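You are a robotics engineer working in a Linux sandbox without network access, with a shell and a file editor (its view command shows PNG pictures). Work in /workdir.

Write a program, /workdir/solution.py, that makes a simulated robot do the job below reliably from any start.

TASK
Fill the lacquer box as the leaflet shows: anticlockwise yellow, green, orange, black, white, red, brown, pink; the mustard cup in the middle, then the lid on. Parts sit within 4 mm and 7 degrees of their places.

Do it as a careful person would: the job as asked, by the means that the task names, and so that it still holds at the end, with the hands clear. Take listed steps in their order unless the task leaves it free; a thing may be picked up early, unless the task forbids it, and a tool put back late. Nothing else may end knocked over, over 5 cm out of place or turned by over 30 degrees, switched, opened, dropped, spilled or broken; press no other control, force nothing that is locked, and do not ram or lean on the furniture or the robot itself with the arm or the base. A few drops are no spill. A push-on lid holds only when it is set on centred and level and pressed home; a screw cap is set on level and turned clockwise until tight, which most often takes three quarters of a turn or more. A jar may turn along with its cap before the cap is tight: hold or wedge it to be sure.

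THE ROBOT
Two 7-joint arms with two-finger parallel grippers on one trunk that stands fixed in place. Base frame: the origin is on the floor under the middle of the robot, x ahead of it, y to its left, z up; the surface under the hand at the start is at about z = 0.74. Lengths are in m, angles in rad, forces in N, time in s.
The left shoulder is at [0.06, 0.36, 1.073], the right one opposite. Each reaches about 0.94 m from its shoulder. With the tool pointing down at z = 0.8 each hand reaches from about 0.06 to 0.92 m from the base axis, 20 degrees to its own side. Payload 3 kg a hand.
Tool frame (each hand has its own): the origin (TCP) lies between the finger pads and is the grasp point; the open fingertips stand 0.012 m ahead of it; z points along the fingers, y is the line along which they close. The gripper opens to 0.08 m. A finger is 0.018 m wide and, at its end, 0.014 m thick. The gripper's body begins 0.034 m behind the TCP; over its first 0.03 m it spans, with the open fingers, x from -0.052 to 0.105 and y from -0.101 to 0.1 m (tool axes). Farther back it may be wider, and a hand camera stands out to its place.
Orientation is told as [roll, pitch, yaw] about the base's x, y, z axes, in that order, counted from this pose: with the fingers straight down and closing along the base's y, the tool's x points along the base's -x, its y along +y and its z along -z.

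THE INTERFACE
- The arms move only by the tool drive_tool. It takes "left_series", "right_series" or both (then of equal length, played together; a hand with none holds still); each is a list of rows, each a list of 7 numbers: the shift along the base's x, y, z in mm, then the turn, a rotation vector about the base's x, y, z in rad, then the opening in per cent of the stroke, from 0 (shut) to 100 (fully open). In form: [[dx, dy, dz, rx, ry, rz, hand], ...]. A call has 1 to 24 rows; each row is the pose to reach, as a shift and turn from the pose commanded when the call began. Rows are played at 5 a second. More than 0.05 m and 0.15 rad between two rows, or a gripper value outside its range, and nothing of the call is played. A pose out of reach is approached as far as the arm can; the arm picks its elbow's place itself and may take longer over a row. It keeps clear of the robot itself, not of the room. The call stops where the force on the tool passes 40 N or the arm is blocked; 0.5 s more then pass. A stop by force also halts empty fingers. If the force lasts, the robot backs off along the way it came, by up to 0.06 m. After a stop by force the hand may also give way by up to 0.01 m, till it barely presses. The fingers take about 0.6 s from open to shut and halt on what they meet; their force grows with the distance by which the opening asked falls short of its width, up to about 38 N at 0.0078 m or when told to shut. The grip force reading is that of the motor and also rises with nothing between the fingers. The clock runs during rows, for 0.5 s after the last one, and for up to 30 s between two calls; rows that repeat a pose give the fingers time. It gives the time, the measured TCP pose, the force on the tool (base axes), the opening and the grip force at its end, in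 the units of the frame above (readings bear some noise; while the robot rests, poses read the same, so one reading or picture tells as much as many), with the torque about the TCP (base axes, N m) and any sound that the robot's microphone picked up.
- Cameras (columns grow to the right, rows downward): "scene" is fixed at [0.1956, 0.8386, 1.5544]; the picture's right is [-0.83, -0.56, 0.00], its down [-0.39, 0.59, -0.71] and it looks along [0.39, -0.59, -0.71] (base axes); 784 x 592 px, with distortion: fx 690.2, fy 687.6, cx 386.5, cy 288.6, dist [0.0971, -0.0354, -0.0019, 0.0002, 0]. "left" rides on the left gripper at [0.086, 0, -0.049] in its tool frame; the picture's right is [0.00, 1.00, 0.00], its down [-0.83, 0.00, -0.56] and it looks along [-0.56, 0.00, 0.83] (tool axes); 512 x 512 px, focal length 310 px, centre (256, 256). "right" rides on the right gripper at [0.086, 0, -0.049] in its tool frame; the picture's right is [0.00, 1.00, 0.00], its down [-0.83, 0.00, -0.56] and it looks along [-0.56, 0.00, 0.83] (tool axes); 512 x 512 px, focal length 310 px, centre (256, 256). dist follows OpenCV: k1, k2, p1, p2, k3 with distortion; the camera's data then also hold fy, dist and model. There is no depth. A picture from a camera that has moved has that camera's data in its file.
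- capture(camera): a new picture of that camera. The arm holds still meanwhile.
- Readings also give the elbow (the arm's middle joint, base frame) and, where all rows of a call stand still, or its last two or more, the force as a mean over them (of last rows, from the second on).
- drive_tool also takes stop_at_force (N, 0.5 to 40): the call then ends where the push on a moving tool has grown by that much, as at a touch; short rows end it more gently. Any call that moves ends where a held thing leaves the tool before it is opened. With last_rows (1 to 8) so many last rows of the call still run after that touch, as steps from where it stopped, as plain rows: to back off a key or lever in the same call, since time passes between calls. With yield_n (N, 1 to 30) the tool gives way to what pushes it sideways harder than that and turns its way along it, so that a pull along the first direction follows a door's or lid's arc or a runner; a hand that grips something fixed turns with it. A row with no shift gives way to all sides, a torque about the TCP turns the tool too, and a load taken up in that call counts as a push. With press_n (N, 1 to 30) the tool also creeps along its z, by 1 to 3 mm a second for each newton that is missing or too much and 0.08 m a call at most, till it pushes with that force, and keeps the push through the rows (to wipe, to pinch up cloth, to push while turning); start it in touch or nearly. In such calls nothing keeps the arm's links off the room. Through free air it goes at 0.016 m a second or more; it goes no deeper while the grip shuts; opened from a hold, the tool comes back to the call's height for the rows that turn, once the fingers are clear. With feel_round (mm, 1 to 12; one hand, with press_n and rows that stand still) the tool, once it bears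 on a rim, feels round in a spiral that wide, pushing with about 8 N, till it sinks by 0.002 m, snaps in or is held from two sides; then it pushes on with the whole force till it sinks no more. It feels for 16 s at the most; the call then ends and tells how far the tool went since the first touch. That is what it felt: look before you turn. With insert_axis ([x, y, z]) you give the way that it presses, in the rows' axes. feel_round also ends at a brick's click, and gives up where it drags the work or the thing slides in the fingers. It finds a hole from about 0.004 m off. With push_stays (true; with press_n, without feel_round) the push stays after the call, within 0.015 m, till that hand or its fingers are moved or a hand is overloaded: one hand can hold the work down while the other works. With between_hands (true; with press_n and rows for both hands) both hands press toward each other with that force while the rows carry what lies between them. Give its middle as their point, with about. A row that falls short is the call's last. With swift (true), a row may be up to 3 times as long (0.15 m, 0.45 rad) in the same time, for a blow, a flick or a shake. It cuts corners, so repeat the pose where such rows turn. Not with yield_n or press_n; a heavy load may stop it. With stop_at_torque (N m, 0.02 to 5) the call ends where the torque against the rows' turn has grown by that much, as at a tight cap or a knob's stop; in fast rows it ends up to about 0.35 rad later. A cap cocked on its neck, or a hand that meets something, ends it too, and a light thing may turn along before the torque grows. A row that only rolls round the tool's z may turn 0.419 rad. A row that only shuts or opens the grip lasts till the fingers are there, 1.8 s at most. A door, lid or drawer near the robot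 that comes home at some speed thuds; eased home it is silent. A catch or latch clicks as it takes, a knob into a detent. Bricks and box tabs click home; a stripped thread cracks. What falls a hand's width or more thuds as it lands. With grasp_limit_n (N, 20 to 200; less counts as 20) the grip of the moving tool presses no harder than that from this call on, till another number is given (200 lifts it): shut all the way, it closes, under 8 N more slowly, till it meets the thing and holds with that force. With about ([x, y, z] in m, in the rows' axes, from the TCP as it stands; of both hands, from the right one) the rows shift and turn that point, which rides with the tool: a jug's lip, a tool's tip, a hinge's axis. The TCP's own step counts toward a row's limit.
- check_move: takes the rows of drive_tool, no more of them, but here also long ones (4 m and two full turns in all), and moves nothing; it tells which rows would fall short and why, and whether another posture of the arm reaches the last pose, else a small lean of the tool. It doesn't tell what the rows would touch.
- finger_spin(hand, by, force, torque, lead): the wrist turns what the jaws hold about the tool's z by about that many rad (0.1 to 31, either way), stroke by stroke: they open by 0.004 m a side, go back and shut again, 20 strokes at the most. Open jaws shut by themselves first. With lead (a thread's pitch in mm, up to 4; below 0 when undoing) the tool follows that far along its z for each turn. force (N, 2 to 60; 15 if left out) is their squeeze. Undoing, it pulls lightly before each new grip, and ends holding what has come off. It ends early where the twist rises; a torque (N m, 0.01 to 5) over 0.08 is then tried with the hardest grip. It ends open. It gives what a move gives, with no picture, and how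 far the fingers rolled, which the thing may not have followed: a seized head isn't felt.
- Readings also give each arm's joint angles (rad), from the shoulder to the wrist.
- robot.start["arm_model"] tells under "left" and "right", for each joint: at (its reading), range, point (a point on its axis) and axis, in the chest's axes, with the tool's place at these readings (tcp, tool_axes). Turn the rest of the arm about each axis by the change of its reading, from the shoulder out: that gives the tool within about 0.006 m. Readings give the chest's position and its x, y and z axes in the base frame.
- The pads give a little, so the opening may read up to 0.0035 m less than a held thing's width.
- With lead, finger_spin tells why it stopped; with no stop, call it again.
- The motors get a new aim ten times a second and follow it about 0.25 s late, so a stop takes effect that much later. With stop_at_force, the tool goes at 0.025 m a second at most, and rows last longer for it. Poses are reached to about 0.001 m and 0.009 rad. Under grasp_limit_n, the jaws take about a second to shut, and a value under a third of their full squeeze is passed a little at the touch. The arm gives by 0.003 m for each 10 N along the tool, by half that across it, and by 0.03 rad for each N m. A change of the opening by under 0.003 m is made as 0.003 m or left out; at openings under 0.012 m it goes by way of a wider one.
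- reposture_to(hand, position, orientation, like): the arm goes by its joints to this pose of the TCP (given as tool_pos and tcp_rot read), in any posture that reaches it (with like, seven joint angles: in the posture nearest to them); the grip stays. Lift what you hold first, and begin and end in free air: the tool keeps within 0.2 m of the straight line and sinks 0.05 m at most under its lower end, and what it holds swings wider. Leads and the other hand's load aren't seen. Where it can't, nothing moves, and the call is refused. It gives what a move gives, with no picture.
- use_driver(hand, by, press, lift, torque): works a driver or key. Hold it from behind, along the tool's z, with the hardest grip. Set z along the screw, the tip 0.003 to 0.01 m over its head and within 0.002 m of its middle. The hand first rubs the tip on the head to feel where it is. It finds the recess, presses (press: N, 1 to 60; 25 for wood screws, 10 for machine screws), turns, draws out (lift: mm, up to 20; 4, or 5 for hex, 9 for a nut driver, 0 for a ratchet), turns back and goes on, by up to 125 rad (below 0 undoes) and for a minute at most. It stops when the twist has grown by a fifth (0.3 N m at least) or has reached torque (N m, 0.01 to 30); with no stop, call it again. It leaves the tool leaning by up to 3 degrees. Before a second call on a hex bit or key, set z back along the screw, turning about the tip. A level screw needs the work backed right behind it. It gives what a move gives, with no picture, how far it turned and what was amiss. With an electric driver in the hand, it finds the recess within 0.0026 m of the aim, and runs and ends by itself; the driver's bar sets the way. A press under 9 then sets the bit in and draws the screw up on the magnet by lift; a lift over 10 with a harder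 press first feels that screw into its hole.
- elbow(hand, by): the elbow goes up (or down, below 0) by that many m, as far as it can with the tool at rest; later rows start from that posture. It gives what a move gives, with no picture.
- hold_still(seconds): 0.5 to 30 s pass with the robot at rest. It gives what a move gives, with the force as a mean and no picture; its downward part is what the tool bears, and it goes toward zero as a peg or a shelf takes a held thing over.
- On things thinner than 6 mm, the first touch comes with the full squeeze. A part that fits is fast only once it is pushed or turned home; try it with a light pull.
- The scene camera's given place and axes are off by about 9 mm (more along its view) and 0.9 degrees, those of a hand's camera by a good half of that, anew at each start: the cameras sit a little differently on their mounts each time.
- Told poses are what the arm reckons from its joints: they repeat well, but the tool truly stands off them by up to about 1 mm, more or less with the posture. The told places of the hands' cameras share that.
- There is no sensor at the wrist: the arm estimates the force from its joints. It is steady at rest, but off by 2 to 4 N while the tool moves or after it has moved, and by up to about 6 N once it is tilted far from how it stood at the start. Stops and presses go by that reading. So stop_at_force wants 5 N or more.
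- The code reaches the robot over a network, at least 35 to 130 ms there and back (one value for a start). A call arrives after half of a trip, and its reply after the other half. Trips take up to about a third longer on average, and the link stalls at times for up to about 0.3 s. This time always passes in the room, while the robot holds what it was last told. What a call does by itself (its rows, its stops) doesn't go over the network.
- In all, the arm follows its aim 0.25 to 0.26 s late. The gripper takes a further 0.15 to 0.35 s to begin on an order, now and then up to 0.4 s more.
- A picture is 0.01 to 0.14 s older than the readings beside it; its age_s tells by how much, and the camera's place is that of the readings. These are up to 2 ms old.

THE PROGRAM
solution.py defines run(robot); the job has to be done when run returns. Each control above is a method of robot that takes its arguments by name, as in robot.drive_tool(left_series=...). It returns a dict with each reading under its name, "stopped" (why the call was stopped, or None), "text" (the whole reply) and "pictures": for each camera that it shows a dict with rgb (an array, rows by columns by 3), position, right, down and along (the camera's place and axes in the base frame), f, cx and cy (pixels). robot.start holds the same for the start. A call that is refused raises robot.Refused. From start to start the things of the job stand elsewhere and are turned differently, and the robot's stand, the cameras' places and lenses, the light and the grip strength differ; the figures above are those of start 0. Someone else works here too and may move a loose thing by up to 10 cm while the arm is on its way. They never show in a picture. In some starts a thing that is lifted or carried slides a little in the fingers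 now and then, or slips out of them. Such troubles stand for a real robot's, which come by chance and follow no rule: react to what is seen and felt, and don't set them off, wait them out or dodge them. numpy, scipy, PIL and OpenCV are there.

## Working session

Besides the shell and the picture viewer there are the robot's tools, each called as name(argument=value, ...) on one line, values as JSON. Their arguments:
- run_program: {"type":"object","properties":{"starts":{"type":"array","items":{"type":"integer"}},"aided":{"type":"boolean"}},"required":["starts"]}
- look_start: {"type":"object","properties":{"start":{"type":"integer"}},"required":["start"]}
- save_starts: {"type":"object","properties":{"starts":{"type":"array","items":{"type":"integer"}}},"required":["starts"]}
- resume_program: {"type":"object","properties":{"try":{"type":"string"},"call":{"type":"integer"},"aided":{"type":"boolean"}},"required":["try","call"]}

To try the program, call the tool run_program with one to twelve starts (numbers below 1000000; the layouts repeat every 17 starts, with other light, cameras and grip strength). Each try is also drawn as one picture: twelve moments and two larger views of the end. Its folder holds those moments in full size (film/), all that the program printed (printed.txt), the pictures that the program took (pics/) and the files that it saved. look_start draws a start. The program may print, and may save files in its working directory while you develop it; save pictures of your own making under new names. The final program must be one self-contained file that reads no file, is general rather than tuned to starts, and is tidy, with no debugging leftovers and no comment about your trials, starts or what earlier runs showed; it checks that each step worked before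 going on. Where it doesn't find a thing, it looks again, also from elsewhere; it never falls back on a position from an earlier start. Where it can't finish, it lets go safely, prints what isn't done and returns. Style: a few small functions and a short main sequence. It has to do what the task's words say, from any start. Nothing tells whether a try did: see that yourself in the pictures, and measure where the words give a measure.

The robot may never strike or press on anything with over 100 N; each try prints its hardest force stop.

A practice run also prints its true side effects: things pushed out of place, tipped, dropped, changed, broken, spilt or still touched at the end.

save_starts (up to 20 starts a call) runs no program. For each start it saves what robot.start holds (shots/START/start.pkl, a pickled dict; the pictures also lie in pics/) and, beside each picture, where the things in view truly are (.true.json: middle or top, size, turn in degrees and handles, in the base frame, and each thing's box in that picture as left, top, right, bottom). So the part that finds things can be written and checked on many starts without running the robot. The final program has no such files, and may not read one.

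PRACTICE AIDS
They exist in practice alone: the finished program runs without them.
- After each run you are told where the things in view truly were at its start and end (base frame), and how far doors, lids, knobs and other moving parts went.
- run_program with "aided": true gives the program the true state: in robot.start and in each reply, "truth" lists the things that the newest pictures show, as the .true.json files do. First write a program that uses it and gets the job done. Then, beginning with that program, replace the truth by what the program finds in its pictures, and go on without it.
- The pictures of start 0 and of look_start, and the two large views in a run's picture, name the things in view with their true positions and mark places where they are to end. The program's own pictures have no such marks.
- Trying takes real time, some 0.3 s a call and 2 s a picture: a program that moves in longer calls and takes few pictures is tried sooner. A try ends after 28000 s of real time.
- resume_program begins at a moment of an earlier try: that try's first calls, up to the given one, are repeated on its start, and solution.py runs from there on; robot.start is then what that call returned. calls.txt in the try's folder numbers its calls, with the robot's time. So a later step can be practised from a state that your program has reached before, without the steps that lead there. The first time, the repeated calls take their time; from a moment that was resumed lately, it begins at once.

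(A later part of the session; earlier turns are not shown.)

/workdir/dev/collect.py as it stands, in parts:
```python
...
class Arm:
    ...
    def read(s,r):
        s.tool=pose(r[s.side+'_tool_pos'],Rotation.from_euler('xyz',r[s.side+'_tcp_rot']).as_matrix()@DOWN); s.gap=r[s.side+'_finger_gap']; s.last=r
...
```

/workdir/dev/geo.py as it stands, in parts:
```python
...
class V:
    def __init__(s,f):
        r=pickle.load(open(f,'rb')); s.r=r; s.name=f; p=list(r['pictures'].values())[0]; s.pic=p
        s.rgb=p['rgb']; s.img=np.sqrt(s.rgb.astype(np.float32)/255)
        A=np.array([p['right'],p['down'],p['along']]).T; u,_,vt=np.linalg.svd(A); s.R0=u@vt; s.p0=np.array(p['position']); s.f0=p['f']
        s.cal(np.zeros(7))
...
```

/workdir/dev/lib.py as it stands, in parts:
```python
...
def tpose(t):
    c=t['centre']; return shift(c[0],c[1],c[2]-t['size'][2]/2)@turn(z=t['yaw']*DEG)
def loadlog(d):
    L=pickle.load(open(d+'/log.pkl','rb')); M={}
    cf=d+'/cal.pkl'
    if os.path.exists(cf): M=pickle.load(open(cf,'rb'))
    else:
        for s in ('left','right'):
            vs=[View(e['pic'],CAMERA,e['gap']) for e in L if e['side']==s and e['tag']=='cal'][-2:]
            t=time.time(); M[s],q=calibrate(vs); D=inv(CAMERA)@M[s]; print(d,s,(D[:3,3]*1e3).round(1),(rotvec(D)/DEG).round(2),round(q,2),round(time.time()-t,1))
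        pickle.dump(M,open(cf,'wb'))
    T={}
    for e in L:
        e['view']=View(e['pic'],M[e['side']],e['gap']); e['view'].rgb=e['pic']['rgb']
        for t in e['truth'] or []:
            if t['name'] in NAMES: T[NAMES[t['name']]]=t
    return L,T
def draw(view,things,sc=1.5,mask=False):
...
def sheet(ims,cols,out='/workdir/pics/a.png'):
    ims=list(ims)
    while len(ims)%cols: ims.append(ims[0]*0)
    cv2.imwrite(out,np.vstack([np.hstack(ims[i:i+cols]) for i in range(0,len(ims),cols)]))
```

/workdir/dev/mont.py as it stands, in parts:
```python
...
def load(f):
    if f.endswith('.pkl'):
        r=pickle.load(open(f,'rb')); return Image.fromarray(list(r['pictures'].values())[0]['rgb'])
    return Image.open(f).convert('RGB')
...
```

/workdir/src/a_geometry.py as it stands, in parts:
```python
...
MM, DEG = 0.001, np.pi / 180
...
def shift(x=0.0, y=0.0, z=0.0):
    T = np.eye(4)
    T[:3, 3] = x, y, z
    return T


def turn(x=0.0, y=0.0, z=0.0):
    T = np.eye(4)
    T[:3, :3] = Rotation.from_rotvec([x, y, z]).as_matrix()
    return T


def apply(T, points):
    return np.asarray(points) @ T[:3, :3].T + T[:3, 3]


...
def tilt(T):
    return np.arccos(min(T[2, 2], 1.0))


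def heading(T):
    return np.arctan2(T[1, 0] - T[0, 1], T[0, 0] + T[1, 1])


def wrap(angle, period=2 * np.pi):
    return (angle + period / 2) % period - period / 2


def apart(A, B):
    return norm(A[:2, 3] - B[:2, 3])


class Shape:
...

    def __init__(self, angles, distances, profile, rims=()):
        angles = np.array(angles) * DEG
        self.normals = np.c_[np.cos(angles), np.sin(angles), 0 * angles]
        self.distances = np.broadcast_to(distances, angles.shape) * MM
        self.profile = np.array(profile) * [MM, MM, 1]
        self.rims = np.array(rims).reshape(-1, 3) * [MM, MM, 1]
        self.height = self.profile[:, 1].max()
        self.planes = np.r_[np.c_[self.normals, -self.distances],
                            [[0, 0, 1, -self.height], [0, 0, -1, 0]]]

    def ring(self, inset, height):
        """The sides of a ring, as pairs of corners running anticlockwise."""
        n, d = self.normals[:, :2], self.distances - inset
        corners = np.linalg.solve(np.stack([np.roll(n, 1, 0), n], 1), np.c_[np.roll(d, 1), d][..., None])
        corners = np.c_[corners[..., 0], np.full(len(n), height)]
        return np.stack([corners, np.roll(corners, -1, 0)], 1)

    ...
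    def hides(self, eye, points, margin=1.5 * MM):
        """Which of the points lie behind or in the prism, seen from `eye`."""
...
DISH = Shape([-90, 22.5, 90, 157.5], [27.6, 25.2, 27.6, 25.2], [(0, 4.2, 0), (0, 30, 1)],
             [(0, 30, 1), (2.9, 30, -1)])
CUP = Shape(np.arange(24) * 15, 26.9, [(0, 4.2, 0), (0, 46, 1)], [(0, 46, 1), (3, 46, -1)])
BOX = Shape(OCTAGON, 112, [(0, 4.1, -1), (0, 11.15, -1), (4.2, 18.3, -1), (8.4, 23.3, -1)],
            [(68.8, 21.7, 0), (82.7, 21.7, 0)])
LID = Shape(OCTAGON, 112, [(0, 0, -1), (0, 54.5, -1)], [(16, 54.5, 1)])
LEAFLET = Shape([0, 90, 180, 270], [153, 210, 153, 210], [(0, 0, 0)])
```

View /workdir/pics/a.png

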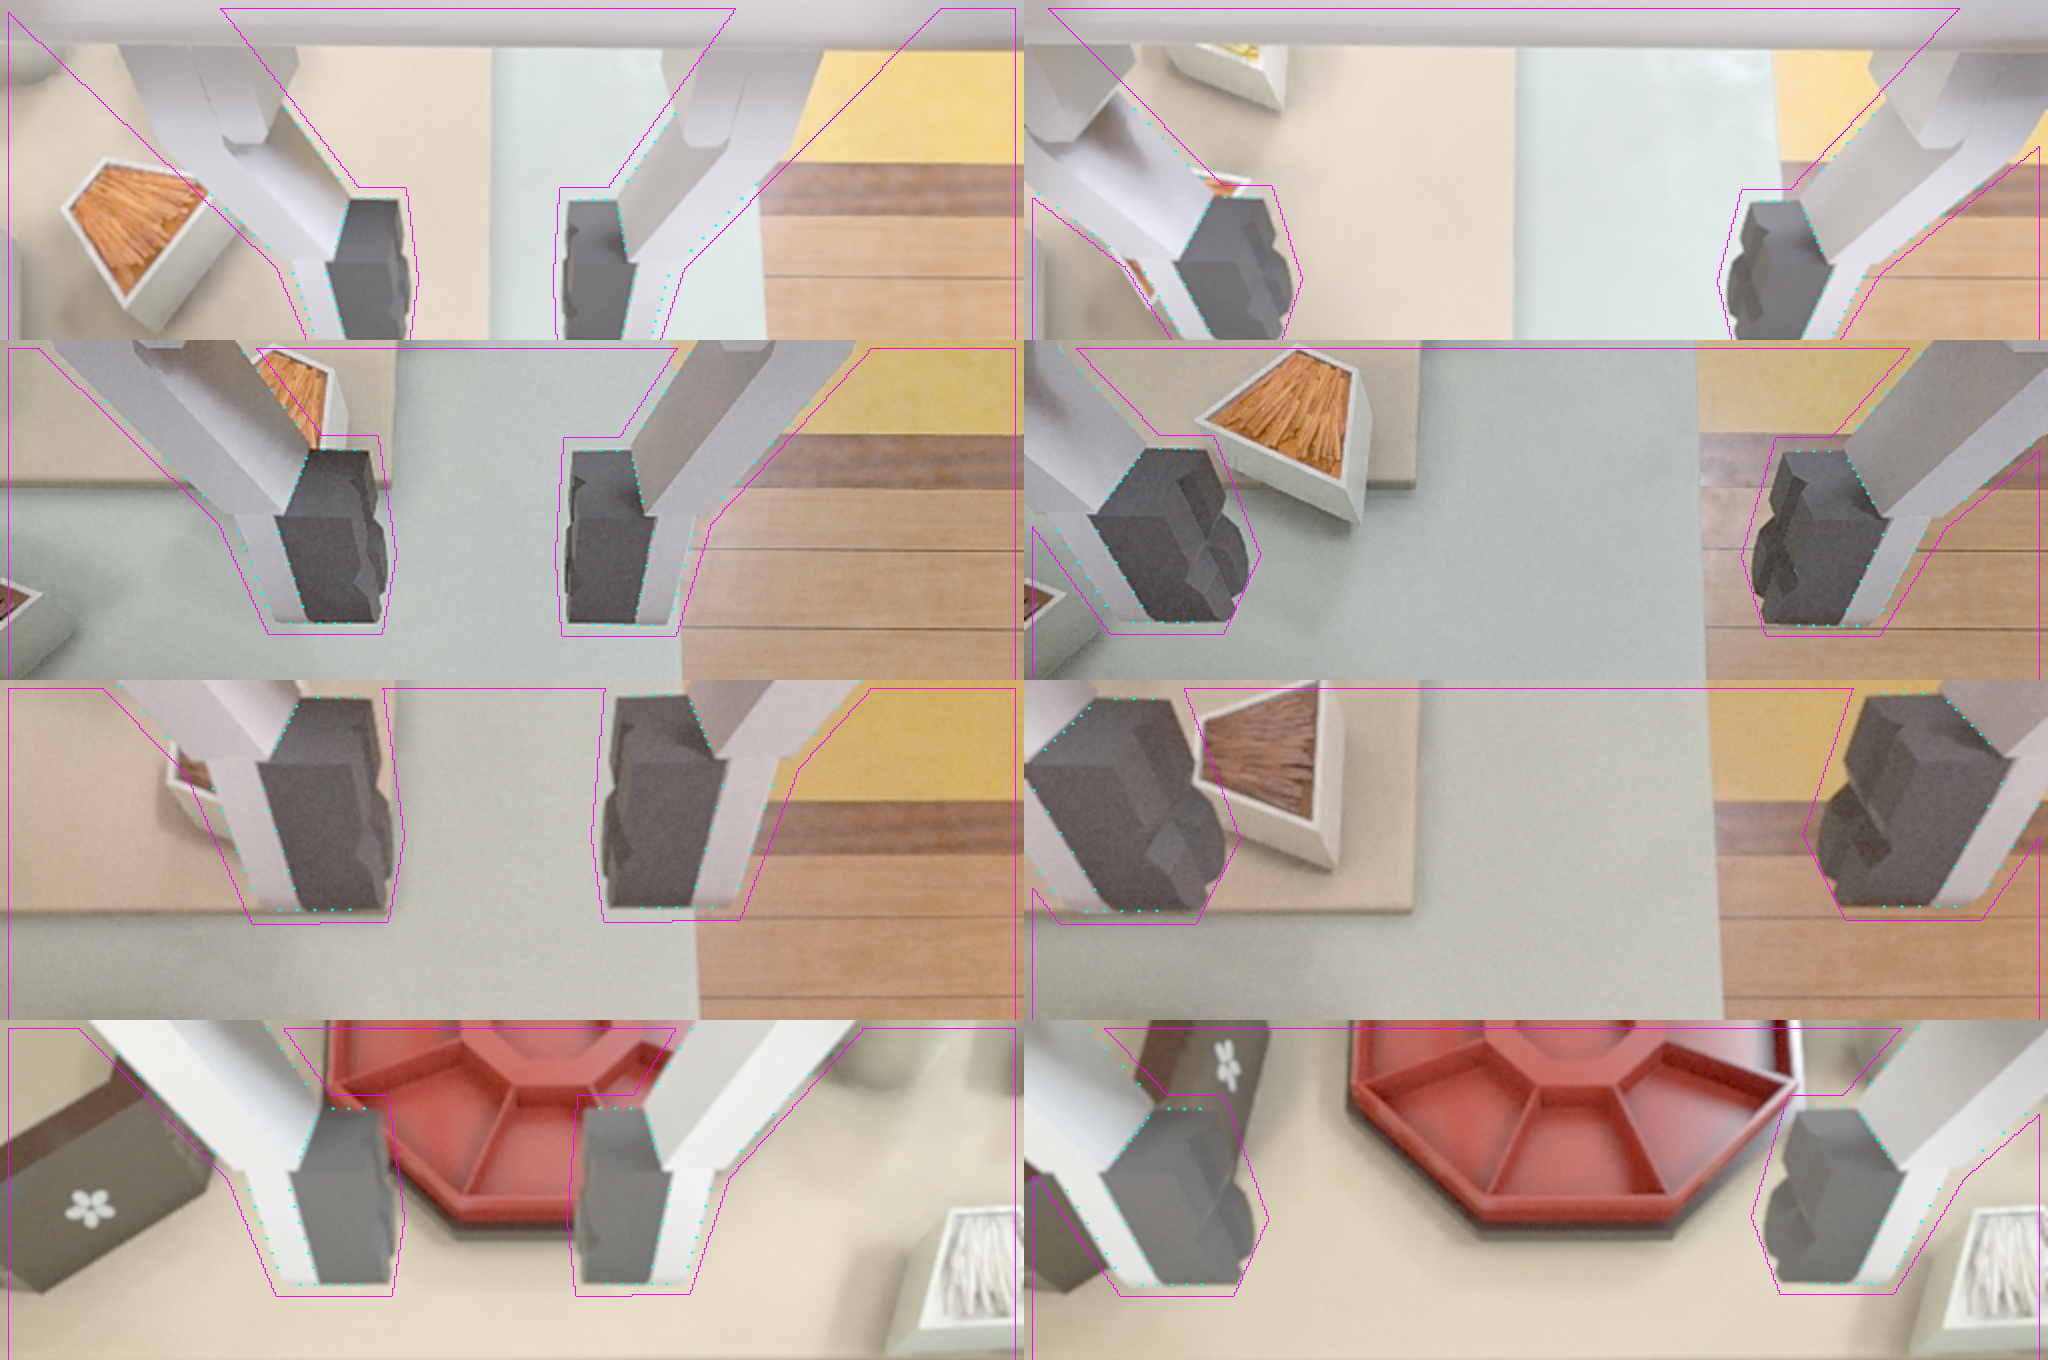

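```bash
cd /workdir; cat > src/b_vision.py <<'E'


# ---------------------------------------------------------------- pictures

CAMERA = np.array([[0, -0.827, -0.5622, 0.086], [1, 0, 0, 0], [0, -0.5622, 0.827, -0.0483], [0, 0, 0, 1]])
FINGER_EDGES = MM * np.array([
    [(9.0, 1, 10.1), (9.0, 14.1, 10.1)], [(9.0, 9.2, 10.1), (8.2, 9.7, -5.3)],
    [(9.0, 14.1, 10.1), (8.2, 14.8, -5.3)], [(8.2, 8.05, -5.3), (-8.2, 8.05, -5.3)],
    [(-8.2, 0, -5.3), (-8.2, 8.05, -5.3)], [(9.4, 15.2, -5.3), (10.1, 24.3, -20)],
    [(-9.4, 8.0, -5.3), (-10.1, 16.45, -20)]])
HAND_HULLS = MM * np.array([[(x, y, z) for x in (-half, half) for y, z in corners] for half, corners in (
    (10, [(-1, 11), (15, 11), (16, -6), (-1, -6)]),
    (11, [(6, -5), (16, -5), (37, -38), (14, -38)]),
    (32, [(-41, -33), (60, -33), (60, -45), (-41, -45)]))])


def along(segments, spacing):
    """Points spread over segments, with the index of the segment that each lies on."""
    counts = np.ceil(norm(segments[:, 1] - segments[:, 0], axis=1) / spacing).astype(int)
    index = np.repeat(np.arange(len(segments)), counts)
    t = np.concatenate([0.1 + 0.8 * (np.arange(n) + 0.5) / n for n in counts])[:, None]
    return segments[index, 0] * (1 - t) + segments[index, 1] * t, index


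def both_fingers(points, gap):
    points = points + [0, gap / 2, 0]
    return np.concatenate([points, points * [1, -1, 1]])


def sample(image, pixels):
    rows = pixels.reshape(len(pixels), -1, 2).astype(np.float32)
    values = cv2.remap(image, rows, None, cv2.INTER_CUBIC, borderMode=cv2.BORDER_REPLICATE)
    return values.reshape(pixels.shape[:-1] + image.shape[2:])


class View:
    """A hand camera's picture. `mount` is the camera's pose in the tool's frame."""

    def __init__(self, picture, mount, gap):
        told = shift(*picture["position"])
        axes = np.array([picture["right"], picture["down"], picture["along"]]).T
        told[:3, :3] = Rotation.from_matrix(axes).as_matrix()
        self.tool, self.gap = told @ inv(CAMERA), gap
        self.camera = self.tool @ mount
        self.lens = np.array([[picture["f"], 0, picture["cx"] - 0.5],
                              [0, picture["f"], picture["cy"] - 0.5], [0, 0, 1]])
        self.image = np.sqrt(picture["rgb"].astype(np.float32) / 255)
        self.pale = cv2.GaussianBlur(self.image.min(-1), (0, 0), 0.7)
        self.free = np.pad(np.ones(np.array(self.pale.shape) - 8, np.uint8), 4)
        for hull in both_fingers(HAND_HULLS, gap):
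            cv2.fillConvexPoly(self.free, cv2.convexHull(self.pixels(self.tool, hull).astype(np.int32)), 0)

    def project(self, points):
        rays = points @ self.lens.T
        return rays[..., :2] / np.maximum(rays[..., 2:], MM)

    def pixels(self, pose, points):
        return self.project(apply(inv(self.camera) @ pose, points))

    def shows(self, pose, points, others=()):
        """Which points are in the picture, and hidden neither by the hand nor by `others`."""
        u, v = np.clip(self.pixels(pose, points), 0, np.array(self.free.shape[::-1]) - 1).astype(int).T
        shown = self.free[v, u] > 0
        for shape, other in others:
            shown &= ~shape.hides((inv(other) @ self.camera)[:3, 3], apply(inv(other) @ pose, points))
        return shown


class Outline:
    """A model's edges in one view. `place(step)` is the model's pose in the camera's frame."""

    def __init__(self, view, place, points, segments, signs):
        self.view, self.place, self.points, self.segments, self.signs = view, place, points, segments, signs

    def pixels(self, step):
        return self.view.project(apply(self.place(step), self.points))

    def normals(self, step):
        ends = self.view.project(apply(self.place(step), self.segments))
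        run = ends[:, 1] - ends[:, 0]
        return run[:, ::-1] * [-1, 1] / (norm(run, axis=1, keepdims=True) + 1e-9)

    def match(self, step, reach):
        """Pair each point with the nearest clear edge across it, within `reach` pixels."""
        pixels, self.across = self.pixels(step), self.normals(step)
        steps = np.arange(-reach - 1, reach + 1.01, 0.25)
        line = pixels[:, None] + self.across[:, None] * steps[:, None]
        sideways = self.across[:, None, ::-1] * [-1, 1]
        profile = np.mean([sample(self.view.image, line + k * sideways) for k in (-3, -1.5, 0, 1.5, 3)], 0)
        pale, signs, steps = profile.min(-1), self.signs[:, None], steps[3:-3]
        strength = np.where(signs == 0, norm(profile[:, 4:] - profile[:, :-4], axis=-1) / 1.7,
                            signs * (pale[:, :-4] - pale[:, 4:]))
        a, b, c = strength[:, :-2], strength[:, 1:-1], strength[:, 2:]
        peaks = ((b >= a) & (b > c) & (b > EDGE)) * np.sqrt(np.abs(b)) * np.exp(-(steps / reach) ** 2)
        exact = steps + 0.125 * (a - c) / np.minimum(a - 2 * b + c, -1e-9)
        inside = (np.abs(pixels - self.view.lens[:2, 2]) < self.view.lens[:2, 2] - 3).all(1)
        offsets = np.where(peaks.any(1) & inside, exact[np.arange(len(pixels)), peaks.argmax(1)], np.nan)
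        self.targets = pixels + self.across * offsets[:, None]

    def misses(self, step):
        return ((self.pixels(step) - self.targets) * self.across).sum(1)

EDGE=0.015

def outline(view, shape, pose, place, others=()):
    """The visible edges of a shape at about `pose`, and the share of all its edges that they are."""
    segments, signs = shape.edges((inv(pose) @ view.camera)[:3, 3])
    points, index = along(segments, shape.distances.max() / 8)
    shown = view.shows(pose, points, others)
    return Outline(view, place, points[shown], segments[index[shown]], signs[index[shown]]), shown.mean()


def align(outlines, play, reaches=(6, 4, 3, 2, 2)):
    """The step, within about `play`, that lays the outlines on their pictures; and the share that agrees."""
    def misses(step):
        return np.concatenate([o.misses(step) for o in outlines])

    step, prior = np.zeros(len(play)), 1 / np.square(play)
    for reach in reaches:
        for o in outlines:
            o.match(step, reach)
        miss = misses(step)
        slope = np.array([(misses(step + 1e-6 * e) - miss) / 1e-6 for e in np.eye(len(step))]).T
        miss, slope, change = miss[np.isfinite(miss)], slope[np.isfinite(miss)], 0 * step
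        for scale in np.geomspace(1.5 * reach, max(reach / 3, 0.8), 6):
            weighed = 4 * slope.T / (1 + ((miss + slope @ change) / scale) ** 2) ** 2
            change = -np.linalg.solve(weighed @ slope + np.diag(prior), weighed @ miss + prior * step)
        step = step + change
    return step, np.mean(np.abs(misses(step)) < 1)


def nudge(step, height=0.0):
    """A small shift, and a small turn about a point at that height."""
    return shift(*step[:3]) @ shift(z=height) @ turn(*step[3:6]) @ shift(z=-height)


def fit(view, shape, guess, play, others=(), reaches=(6, 4, 3, 2, 2)):
    """Refine a pose. Also gives the share of the visible edges that agree, and the share that is visible."""
    seen = inv(view.camera) @ guess
    edges, shown = outline(view, shape, guess, lambda step: seen @ nudge(step, shape.height), others)
    if len(edges.points) < 12:
        return guess, 0.0, 0.0
    step, agree = align([edges], play, reaches)
    return guess @ nudge(step, shape.height), agree, shown


def fingers(view, mount):
    segments = both_fingers(FINGER_EDGES, view.gap)
    points, index = along(segments, 3 * MM)
    return Outline(view, lambda step: inv(mount @ nudge(step)), points, segments[index], 0 * index)


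def mount_from_fingers(views):
    """The camera's true pose in the tool's frame, from views of the fingers at two openings."""
    side, depth = np.arange(-14, 14.1, 0.8) * MM, np.arange(-27, 27.1, 1.5) * MM
    grid, contrast = np.array(list(product(side, side, depth))), 0
    for view in views:
        edges = fingers(view, CAMERA)
        across = 1.5 * edges.normals(np.zeros(6))[::2]
        for_grid = [view.project(apply(inv(CAMERA), edges.points[::2]) - part[:, None]) for part in np.array_split(grid, 4)]
        jump = np.concatenate([sample(view.image, p + across) - sample(view.image, p - across) for p in for_grid])
        contrast += np.minimum(norm(jump, axis=-1), 0.2).mean(1)
    rough = CAMERA @ shift(*grid[contrast.argmax()])
    step, agree = align([fingers(view, rough) for view in views], [5 * MM] * 3 + [0.2 * DEG] * 3)
    return rough @ nudge(step), agree


def mount_from_box(finger_views, box_views, mount, box):
    """Refine the camera's pose and the box's together, so that views from several sides agree."""
    def place(view):
        return lambda step: inv(view.tool @ mount @ nudge(step)) @ box @ nudge(step[6:])

    outlines = [fingers(view, mount) for view in finger_views]
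    outlines += [outline(view, BOX, box, place(view))[0] for view in box_views]
    play = [3 * MM] * 3 + [0.5 * DEG] * 3 + [5 * MM, 5 * MM, 0.5 * MM, 0.02 * DEG, 0.02 * DEG, 2 * DEG]
    step, agree = align(outlines, play, (8, 6, 4, 3, 2, 2))
    return mount @ nudge(step), box @ nudge(step[6:]), agree


def vote(view, shape, frame, cell, cells):
    """For each cell of a square round `frame`, how well the shape's top rings fit when centred there."""
    rings = [(shape.ring(inset, height)[..., :2] / cell, sign) for inset, height, sign in shape.marks]
    border = int(np.abs(rings[0][0]).max()) + 2
    half = cells // 2 + border
    plane = frame @ shift(-half * cell, -half * cell, shape.marks[0, 1]) @ np.diag([cell, cell, 1, 1])
    to_picture = view.lens @ (inv(view.camera) @ plane)[:3, [0, 1, 3]]
    flat, free = (cv2.warpPerspective(image, to_picture, (2 * half, 2 * half), flags=cv2.WARP_INVERSE_MAP | cv2.INTER_LINEAR)
                  for image in (view.pale, view.free))
    gx, gy = cv2.Scharr(flat, -1, 1, 0, scale=1 / 32), cv2.Scharr(flat, -1, 0, 1, scale=1 / 32)
    weight = cv2.erode(free, None) / (cv2.magnitude(gx, gy) + 0.006)
    gx, gy, total = gx * weight, gy * weight, 0
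    for sides, sign in rings:
        for a, b in sides:
            nx, ny = (b - a)[::-1] * [-1, 1] / norm(b - a)
            agree = cv2.addWeighted(gx, nx, gy, ny, 0)
            agree = agree * agree * (np.maximum(int(sign) * agree, 0) if sign else np.abs(agree))
            spots = (np.linspace(a, b, min(int(norm(b - a) / 3), 12) + 3)[1:-1] + border).round().astype(int)
            total += cv2.dilate(sum(agree[j:j + cells, i:i + cells] for i, j in spots), None) / len(spots)
    return cv2.blur(total, (3, 3)) / (len(rings) * len(shape.normals))


def search(view, shape, frames, span, count, cell=2 * MM):
    """The likeliest poses of a shape, among the given frames slid by up to `span` within their planes."""
    cells, peaks, best = 2 * int(span / cell), [], []
    for frame in frames:
        score = vote(view, shape, frame, cell, cells)
        for j, i in np.argwhere((score == cv2.dilate(score, np.ones((15, 15)))) & (score > 0.2)):
            peaks.append((score[j, i], frame @ shift((i - cells // 2) * cell, (j - cells // 2) * cell)))
    for score, pose in sorted(peaks, key=lambda peak: -peak[0])[:500]:
        if len(best) < count and all(apart(pose, other) > 0.02 for _, other in best):
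            best.append((score, pose))
    return best


def colours(view, shape, pose, others=()):
    """The rim's colour, and the colour of what it encloses."""
    found = []
    for insets in ([1.4 * MM], np.arange(8, 21, 3) * MM):
        points = np.concatenate([along(shape.ring(inset, shape.height), 3 * MM)[0] for inset in insets])
        points = points[view.shows(pose, points, others)]
        found.append(np.median(sample(view.image, view.pixels(pose, points)), 0) if len(points) > 10 else np.full(3, np.nan))
    return found
E
python3 - <<'E'
import re
s=open('/workdir/src/a_geometry.py').read()
s=s.replace("def __init__(self, angles, distances, profile, rims=()):","def __init__(self, angles, distances, profile, rims=(), marks=None):")
s=s.replace("        self.height =","        self.marks = self.rims if marks is None else np.array(marks) * [MM, MM, 1]\n        self.height =")
s=s.replace("[(68.8, 21.7, 0), (82.7, 21.7, 0)])","[(68.8, 21.7, 0), (82.7, 21.7, 0)], marks=[(0, 11, -1)])")
s=s.replace("[(16, 54.5, 1)])","[(16, 54.5, 1)], marks=[(0, 54.5, -1), (16, 54.5, 1)])")
s=s.replace("[(0, 0, 0)])","[(0, 0, 0)], marks=[(0, 0, 0)])")
open('/workdir/src/a_geometry.py','w').write(s)
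E
sed -i 's/calibrate(vs)/mount_from_fingers(vs)/' dev/lib.py; rm runs/005*/cal.pkl
cat > dev/t1.py <<'E'
exec(open('dev/lib.py').read())
FREE=[.01,.01,.008,.2,.2,.2]
def under(v,z):
    c=v.camera; return c[:3,3]+c[:3,2]*(z-c[2,3])/c[2,2]
rec=[]
for d in sorted(glob.glob('runs/005*')):
    L,T=loadlog(d)
    for k,e in enumerate(L):
        if e['tag']=='cal': continue
        v=e['view']; u=under(v,.78); t=time.time(); sp=.27 if e['tag']=='survey' else .14
        for sh,fr in ((DISH,[shift(u[0],u[1],.746)@turn(z=a*DEG) for a in range(0,360,6)]),(CUP,[shift(u[0],u[1],.746)])):
          for s,p in search(v,sh,fr,sp,12 if sh is DISH else 3):
            f,q,vis=fit(v,sh,p,FREE); f,q,vis=fit(v,sh,f,FREE)
            n=min(T,key=lambda n:apart(tpose(T[n]),f)); e_=f@shift(z=sh.height/2); err=(e_[:3,3]-T[n]['centre'])*1e3
            ye=wrap(heading(f)-T[n]['yaw']*DEG)/DEG
            true=norm(err[:2])<12 and T[n]['size'][0]==(.077 if sh is DISH else .054) and (sh is CUP or abs(ye)<8)
            rec.append(dict(d=d[-2:],k=k,n=n if true else None,near=n,cup=sh is CUP,s=s,q=q,vis=vis,err=err,ye=ye,te=tilt(f)/DEG-(T[n].get('tilt') or 0),col=colours(v,sh,f),f=f,tag=e['tag']))
pickle.dump(rec,open('dev/rec.pkl','wb'))
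E
time python3 dev/t1.py
cat > dev/t1b.py <<'E'
import pickle,numpy as np
R=pickle.load(open('dev/rec.pkl','rb')); np.set_printoptions(precision=2,suppress=True,linewidth=150)
for cup in (0,1):
    t=[r for r in R if r['n'] and r['cup']==cup]; f=[r for r in R if not r['n'] and r['cup']==cup]
    print('cup',cup,len(t),len(f)); P=[0,2,5,10,25,50,75,90,98,100]
    for k in ('s','q'): print(k,'true',np.percentile([r[k] for r in t],P),'false',np.percentile([r[k] for r in f],P))
    for r in sorted(f,key=lambda r:-r['q'])[:12]: print('  F',r['d'],r['k'],r['near'],'s%.2f q%.2f v%.2f'%(r['s'],r['q'],r['vis']),r['err'].round(),round(r['ye']),*r['col'])
    for r in sorted(t,key=lambda r:r['q'])[:8]: print('  T',r['d'],r['k'],r['near'],'s%.2f q%.2f v%.2f'%(r['s'],r['q'],r['vis']),r['err'].round(),round(r['te']),*r['col'])
for n in 'yellow green orange black white red brown pink cup'.split():
    c=np.array([r['col'][1]/r['col'][0] for r in R if r['n']==n and r['q']>.8]); c=c[np.isfinite(c).all(1)]; print(n,len(c),np.median(c,0),c.min(0),c.max(0))
c=np.array([r['col'][0] for r in R if r['n'] and r['q']>.8]); print(c.min(0),c.max(0),np.percentile(c.min(1)/c.max(1),[0,2,50]))
E
python3 dev/t1b.py
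```

```text
runs/005_start20 left [-6.2 -1.7 -2.4] [-0.28 -0.24 -0.46] 0.95 0.4
runs/005_start20 right [ -4.1   2.3 -12.9] [-0.11 -0.41 -0.2 ] 0.93 0.4
runs/005_start21 left [-2.2 -7.5 -1.8] [-0.41  0.42 -0.1 ] 0.91 0.4
runs/005_start21 right [-6.2 -1.5  3.1] [ 0.11  0.11 -0.32] 0.9 0.4
runs/005_start22 left [ 2.1  6.  12.1] [0.02 0.2  0.49] 0.88 0.4
runs/005_start22 right [ 3.   5.8 -6.4] [ 0.32  0.08 -0.21] 0.96 0.4
runs/005_start23 left [-2.8 -0.5  0.2] [-0.27 -0.03 -0.06] 0.91 0.4
runs/005_start23 right [-2.  -0.9  1.1] [-0.18 -0.14  0.12] 0.95 0.4
runs/005_start28 left [ 5.8  1.3 -2.2] [-0.19  0.08 -0.92] 0.95 0.4
runs/005_start28 right [-0.6 -1.  -5.1] [-0.23 -0.38  0.04] 0.92 0.3
runs/005_start31 left [-9.1 -2.6  0.2] [ 0.42 -0.18  0.35] 0.91 0.4
runs/005_start31 right [ 0.8  0.7 -0.3] [-0.27  0.11 -0.68] 0.92 0.4
runs/005_start36 left [-2.8  4.5 -9.7] [-0.34 -0.04  0.32] 0.82 0.6
runs/005_start36 right [-2.  -3.1 18.1] [-0.26  0.16  0.22] 0.61 0.4
runs/005_start47 left [-3.6 -4.5  3.7] [-0.13 -0.17  0.21] 0.74 0.4
runs/005_start47 right [ 3.3  0.4 -6.2] [-0.23  0.09 -0.05] 0.96 0.5
cup 0 294 834
s true [0.26 0.34 0.39 0.44 0.58 0.71 0.81 0.84 0.87 0.89] false [0.2  0.23 0.26 0.28 0.31 0.35 0.38 0.42 0.49 0.78]
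q true [0.43 0.78 0.84 0.92 0.98 1.   1.   1.   1.   1.  ] false [0.03 0.19 0.24 0.28 0.35 0.45 0.57 0.73 0.84 0.94]
  F 21 12 red s0.27 q0.94 v0.39 [-4. -1.  1.] -112 [0.89 0.89 0.89] [0.72 0.41 0.4 ]
  F 20 3 box s0.42 q0.90 v1.00 [58.  8.  8.] 177 [0.64 0.34 0.32] [0.65 0.31 0.27]
  F 31 8 red s0.40 q0.90 v0.58 [  6. -12. -15.] 4 [0.93 0.94 0.93] [0.7  0.39 0.39]
  F 23 8 pink s0.78 q0.88 v1.00 [ 14.   7. -16.] 6 [0.91 0.91 0.9 ] [0.84 0.72 0.73]
  F 21 3 box s0.38 q0.87 v1.00 [-57.  49.   6.] -45 [0.71 0.43 0.41] [0.68 0.39 0.38]
  F 21 3 box s0.36 q0.87 v1.00 [ -1.  72. -12.] -91 [0.67 0.41 0.39] [0.69 0.41 0.4 ]
  F 21 4 box s0.38 q0.86 v1.00 [-10. -83.  -2.] 91 [0.62 0.35 0.31] [0.67 0.33 0.29]
  F 21 13 yellow s0.38 q0.86 v0.62 [-4.  0.  4.] 112 [0.85 0.85 0.85] [0.77 0.7  0.46]
  F 28 2 box s0.38 q0.86 v1.00 [ 45. -46.   5.] 138 [0.59 0.3  0.26] [0.65 0.35 0.31]
  F 31 2 box s0.40 q0.86 v1.00 [-77.   7.  41.] 0 [0.62 0.34 0.31] [0.6  0.3  0.27]
  F 28 2 box s0.41 q0.85 v1.00 [-67. -54.  38.] 45 [0.61 0.34 0.29] [0.63 0.28 0.22]
  F 21 4 box s0.46 q0.85 v1.00 [-80. -11.  -2.] -1 [0.62 0.33 0.28] [0.65 0.29 0.23]
  T 22 11 white s0.34 q0.43 v1.00 [ -2.   9. -26.] 3 [0.7  0.69 0.66] [0.71 0.71 0.68]
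  T 31 13 white s0.31 q0.67 v1.00 [ 3. -1. -1.] -2 [0.6  0.58 0.55] [0.64 0.61 0.59]
  T 47 4 green s0.64 q0.74 v1.00 [ 1.  2. -2.] 1 [0.92 0.94 0.93] [0.59 0.72 0.55]
  T 31 11 white s0.41 q0.75 v0.70 [ 5.  3. -9.] -5 [0.8  0.81 0.79] [0.79 0.78 0.76]
  T 21 14 red s0.72 q0.76 v1.00 [ 0. -4. -2.] -8 [0.84 0.85 0.84] [0.74 0.36 0.34]
  T 28 14 brown s0.71 q0.77 v1.00 [-4. -1. -3.] -11 [0.83 0.82 0.79] [0.57 0.45 0.38]
  T 22 12 white s0.66 q0.78 v1.00 [-7.  1. -1.] -7 [0.8  0.8  0.78] [0.78 0.75 0.74]
  T 22 8 white s0.54 q0.79 v0.96 [6. 3. 2.] -5 [0.84 0.84 0.82] [0.78 0.76 0.74]
cup 1 44 237
s true [0.5  0.54 0.6  0.69 0.77 0.8  0.82 0.83 0.84 0.85] false [0.2  0.26 0.3  0.33 0.38 0.53 0.59 0.6  0.63 0.64]
q true [0.89 0.9  0.91 0.94 0.96 0.98 1.   1.   1.   1.  ] false [0.1  0.19 0.27 0.31 0.4  0.47 0.53 0.57 0.64 0.7 ]
  F 21 16 box s0.41 q0.70 v1.00 [ -2. -27.   2.] 85 [0.5  0.19 0.15] [0.44 0.13 0.11]
  F 23 7 brown s0.57 q0.68 v1.00 [ 12. -16. -13.] -175 [0.58 0.46 0.4 ] [0.59 0.46 0.39]
  F 22 4 black s0.64 q0.66 v1.00 [  9. -10. -16.] -4 [0.83 0.81 0.8 ] [0.46 0.42 0.41]
  F 22 9 brown s0.59 q0.65 v1.00 [23. 11. 41.] 5 [0.62 0.52 0.46] [0.61 0.47 0.4 ]
  F 31 12 box s0.37 q0.65 v1.00 [-46. -46.  12.] 91 [0.65 0.34 0.32] [0.54 0.2  0.16]
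  F 20 2 yellow s0.53 q0.64 v1.00 [  1.  -6. -14.] 24 [0.87 0.81 0.7 ] [0.92 0.81 0.49]
  F 21 4 black s0.57 q0.64 v1.00 [ 15.  -4. -16.] -29 [0.77 0.78 0.77] [0.44 0.43 0.43]
  F 22 4 pink s0.50 q0.64 v1.00 [192.  75.  14.] 159 [0.75 0.7  0.68] [0.63 0.59 0.56]
  F 23 7 orange s0.60 q0.63 v1.00 [-2.  1. -4.] 13 [0.81 0.7  0.61] [0.83 0.58 0.36]
  F 36 14 box s0.41 q0.63 v1.00 [  1. -45.   9.] 86 [0.49 0.18 0.13] [0.39 0.09 0.06]
  F 21 4 yellow s0.62 q0.62 v1.00 [-11.   8.   3.] 34 [0.91 0.87 0.81] [0.89 0.81 0.52]
  F 20 7 yellow s0.47 q0.62 v0.76 [-9. -1.  5.] -9 [0.9  0.88 0.81] [0.92 0.84 0.52]
  T 22 7 cup s0.59 q0.89 v0.72 [-2. -1.  0.] 0 [0.89 0.88 0.86] [0.79 0.68 0.36]
  T 36 10 cup s0.55 q0.90 v0.72 [ 0. -1. -0.] 0 [0.77 0.73 0.7 ] [0.75 0.62 0.31]
  T 28 8 cup s0.79 q0.91 v1.00 [-0.  1.  0.] 1 [0.8  0.79 0.75] [0.73 0.62 0.3 ]
  T 36 8 cup s0.74 q0.91 v1.00 [ 1. -1. -0.] 0 [0.8  0.76 0.73] [0.7  0.58 0.29]
  T 28 13 cup s0.77 q0.94 v1.00 [-1.  1.  0.] 0 [0.81 0.81 0.77] [0.74 0.63 0.34]
  T 31 7 cup s0.79 q0.94 v1.00 [ 2. -1.  1.] 0 [0.89 0.89 0.86] [0.79 0.69 0.36]
  T 28 15 cup s0.82 q0.94 v1.00 [-1. -0. -1.] 0 [0.79 0.79 0.76] [0.73 0.63 0.29]
  T 31 2 cup s0.69 q0.94 v0.83 [ 1. -1. -0.] 0 [0.89 0.9  0.89] [0.82 0.73 0.41]
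yellow 54 [0.96 0.85 0.51] [0.79 0.71 0.45] [1.03 0.96 0.6 ]
green 18 [0.58 0.72 0.5 ] [0.49 0.6  0.44] [0.65 0.79 0.59]
orange 39 [0.92 0.65 0.42] [0.82 0.58 0.38] [0.97 0.67 0.46]
black 43 [0.49 0.45 0.45] [0.42 0.38 0.38] [0.55 0.53 0.55]
white 35 [0.94 0.92 0.92] [0.9  0.87 0.87] [0.98 0.95 0.95]
red 31 [0.84 0.44 0.43] [0.77 0.4  0.38] [0.89 0.49 0.49]
brown 31 [0.67 0.53 0.46] [0.61 0.47 0.4 ] [0.7  0.59 0.55]
pink 32 [0.96 0.81 0.83] [0.83 0.71 0.7 ] [1.03 0.87 0.89]
cup 44 [0.91 0.8  0.43] [0.88 0.76 0.37] [0.98 0.85 0.57]
[0.7  0.68 0.65] [1.02 1.02 1.02] [0.87 0.91 0.98]
real	1m12.762s
user	1m11.825s
sys	0m0.836s
```

```bash
cd /workdir; cat > dev/t3.py <<'E'
exec(open('dev/lib.py').read())
R=pickle.load(open('dev/rec.pkl','rb')); ims=[]
for d,k,n in (('22',11,'white'),('31',13,'white'),('31',11,'white'),('22',12,'white'),('21',14,'red'),('23',8,'pink')):
    L,T=loadlog(f'runs/005_start{d}'); v=L[k]['view']
    f=[r['f'] for r in R if r['d']==d and r['k']==k and r['near']==n and not r['cup']][0]
    im=draw(v,[(DISH,f)],3); c=(512-v.pixels(f,[0,0,.03]))*3; c=np.clip(c,300,1536-300).astype(int); ims.append(im[c[1]-300:c[1]+300,c[0]-300:c[0]+300])
sheet(ims,3)
E
python3 dev/t3.py
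```

```text
(no output)
```

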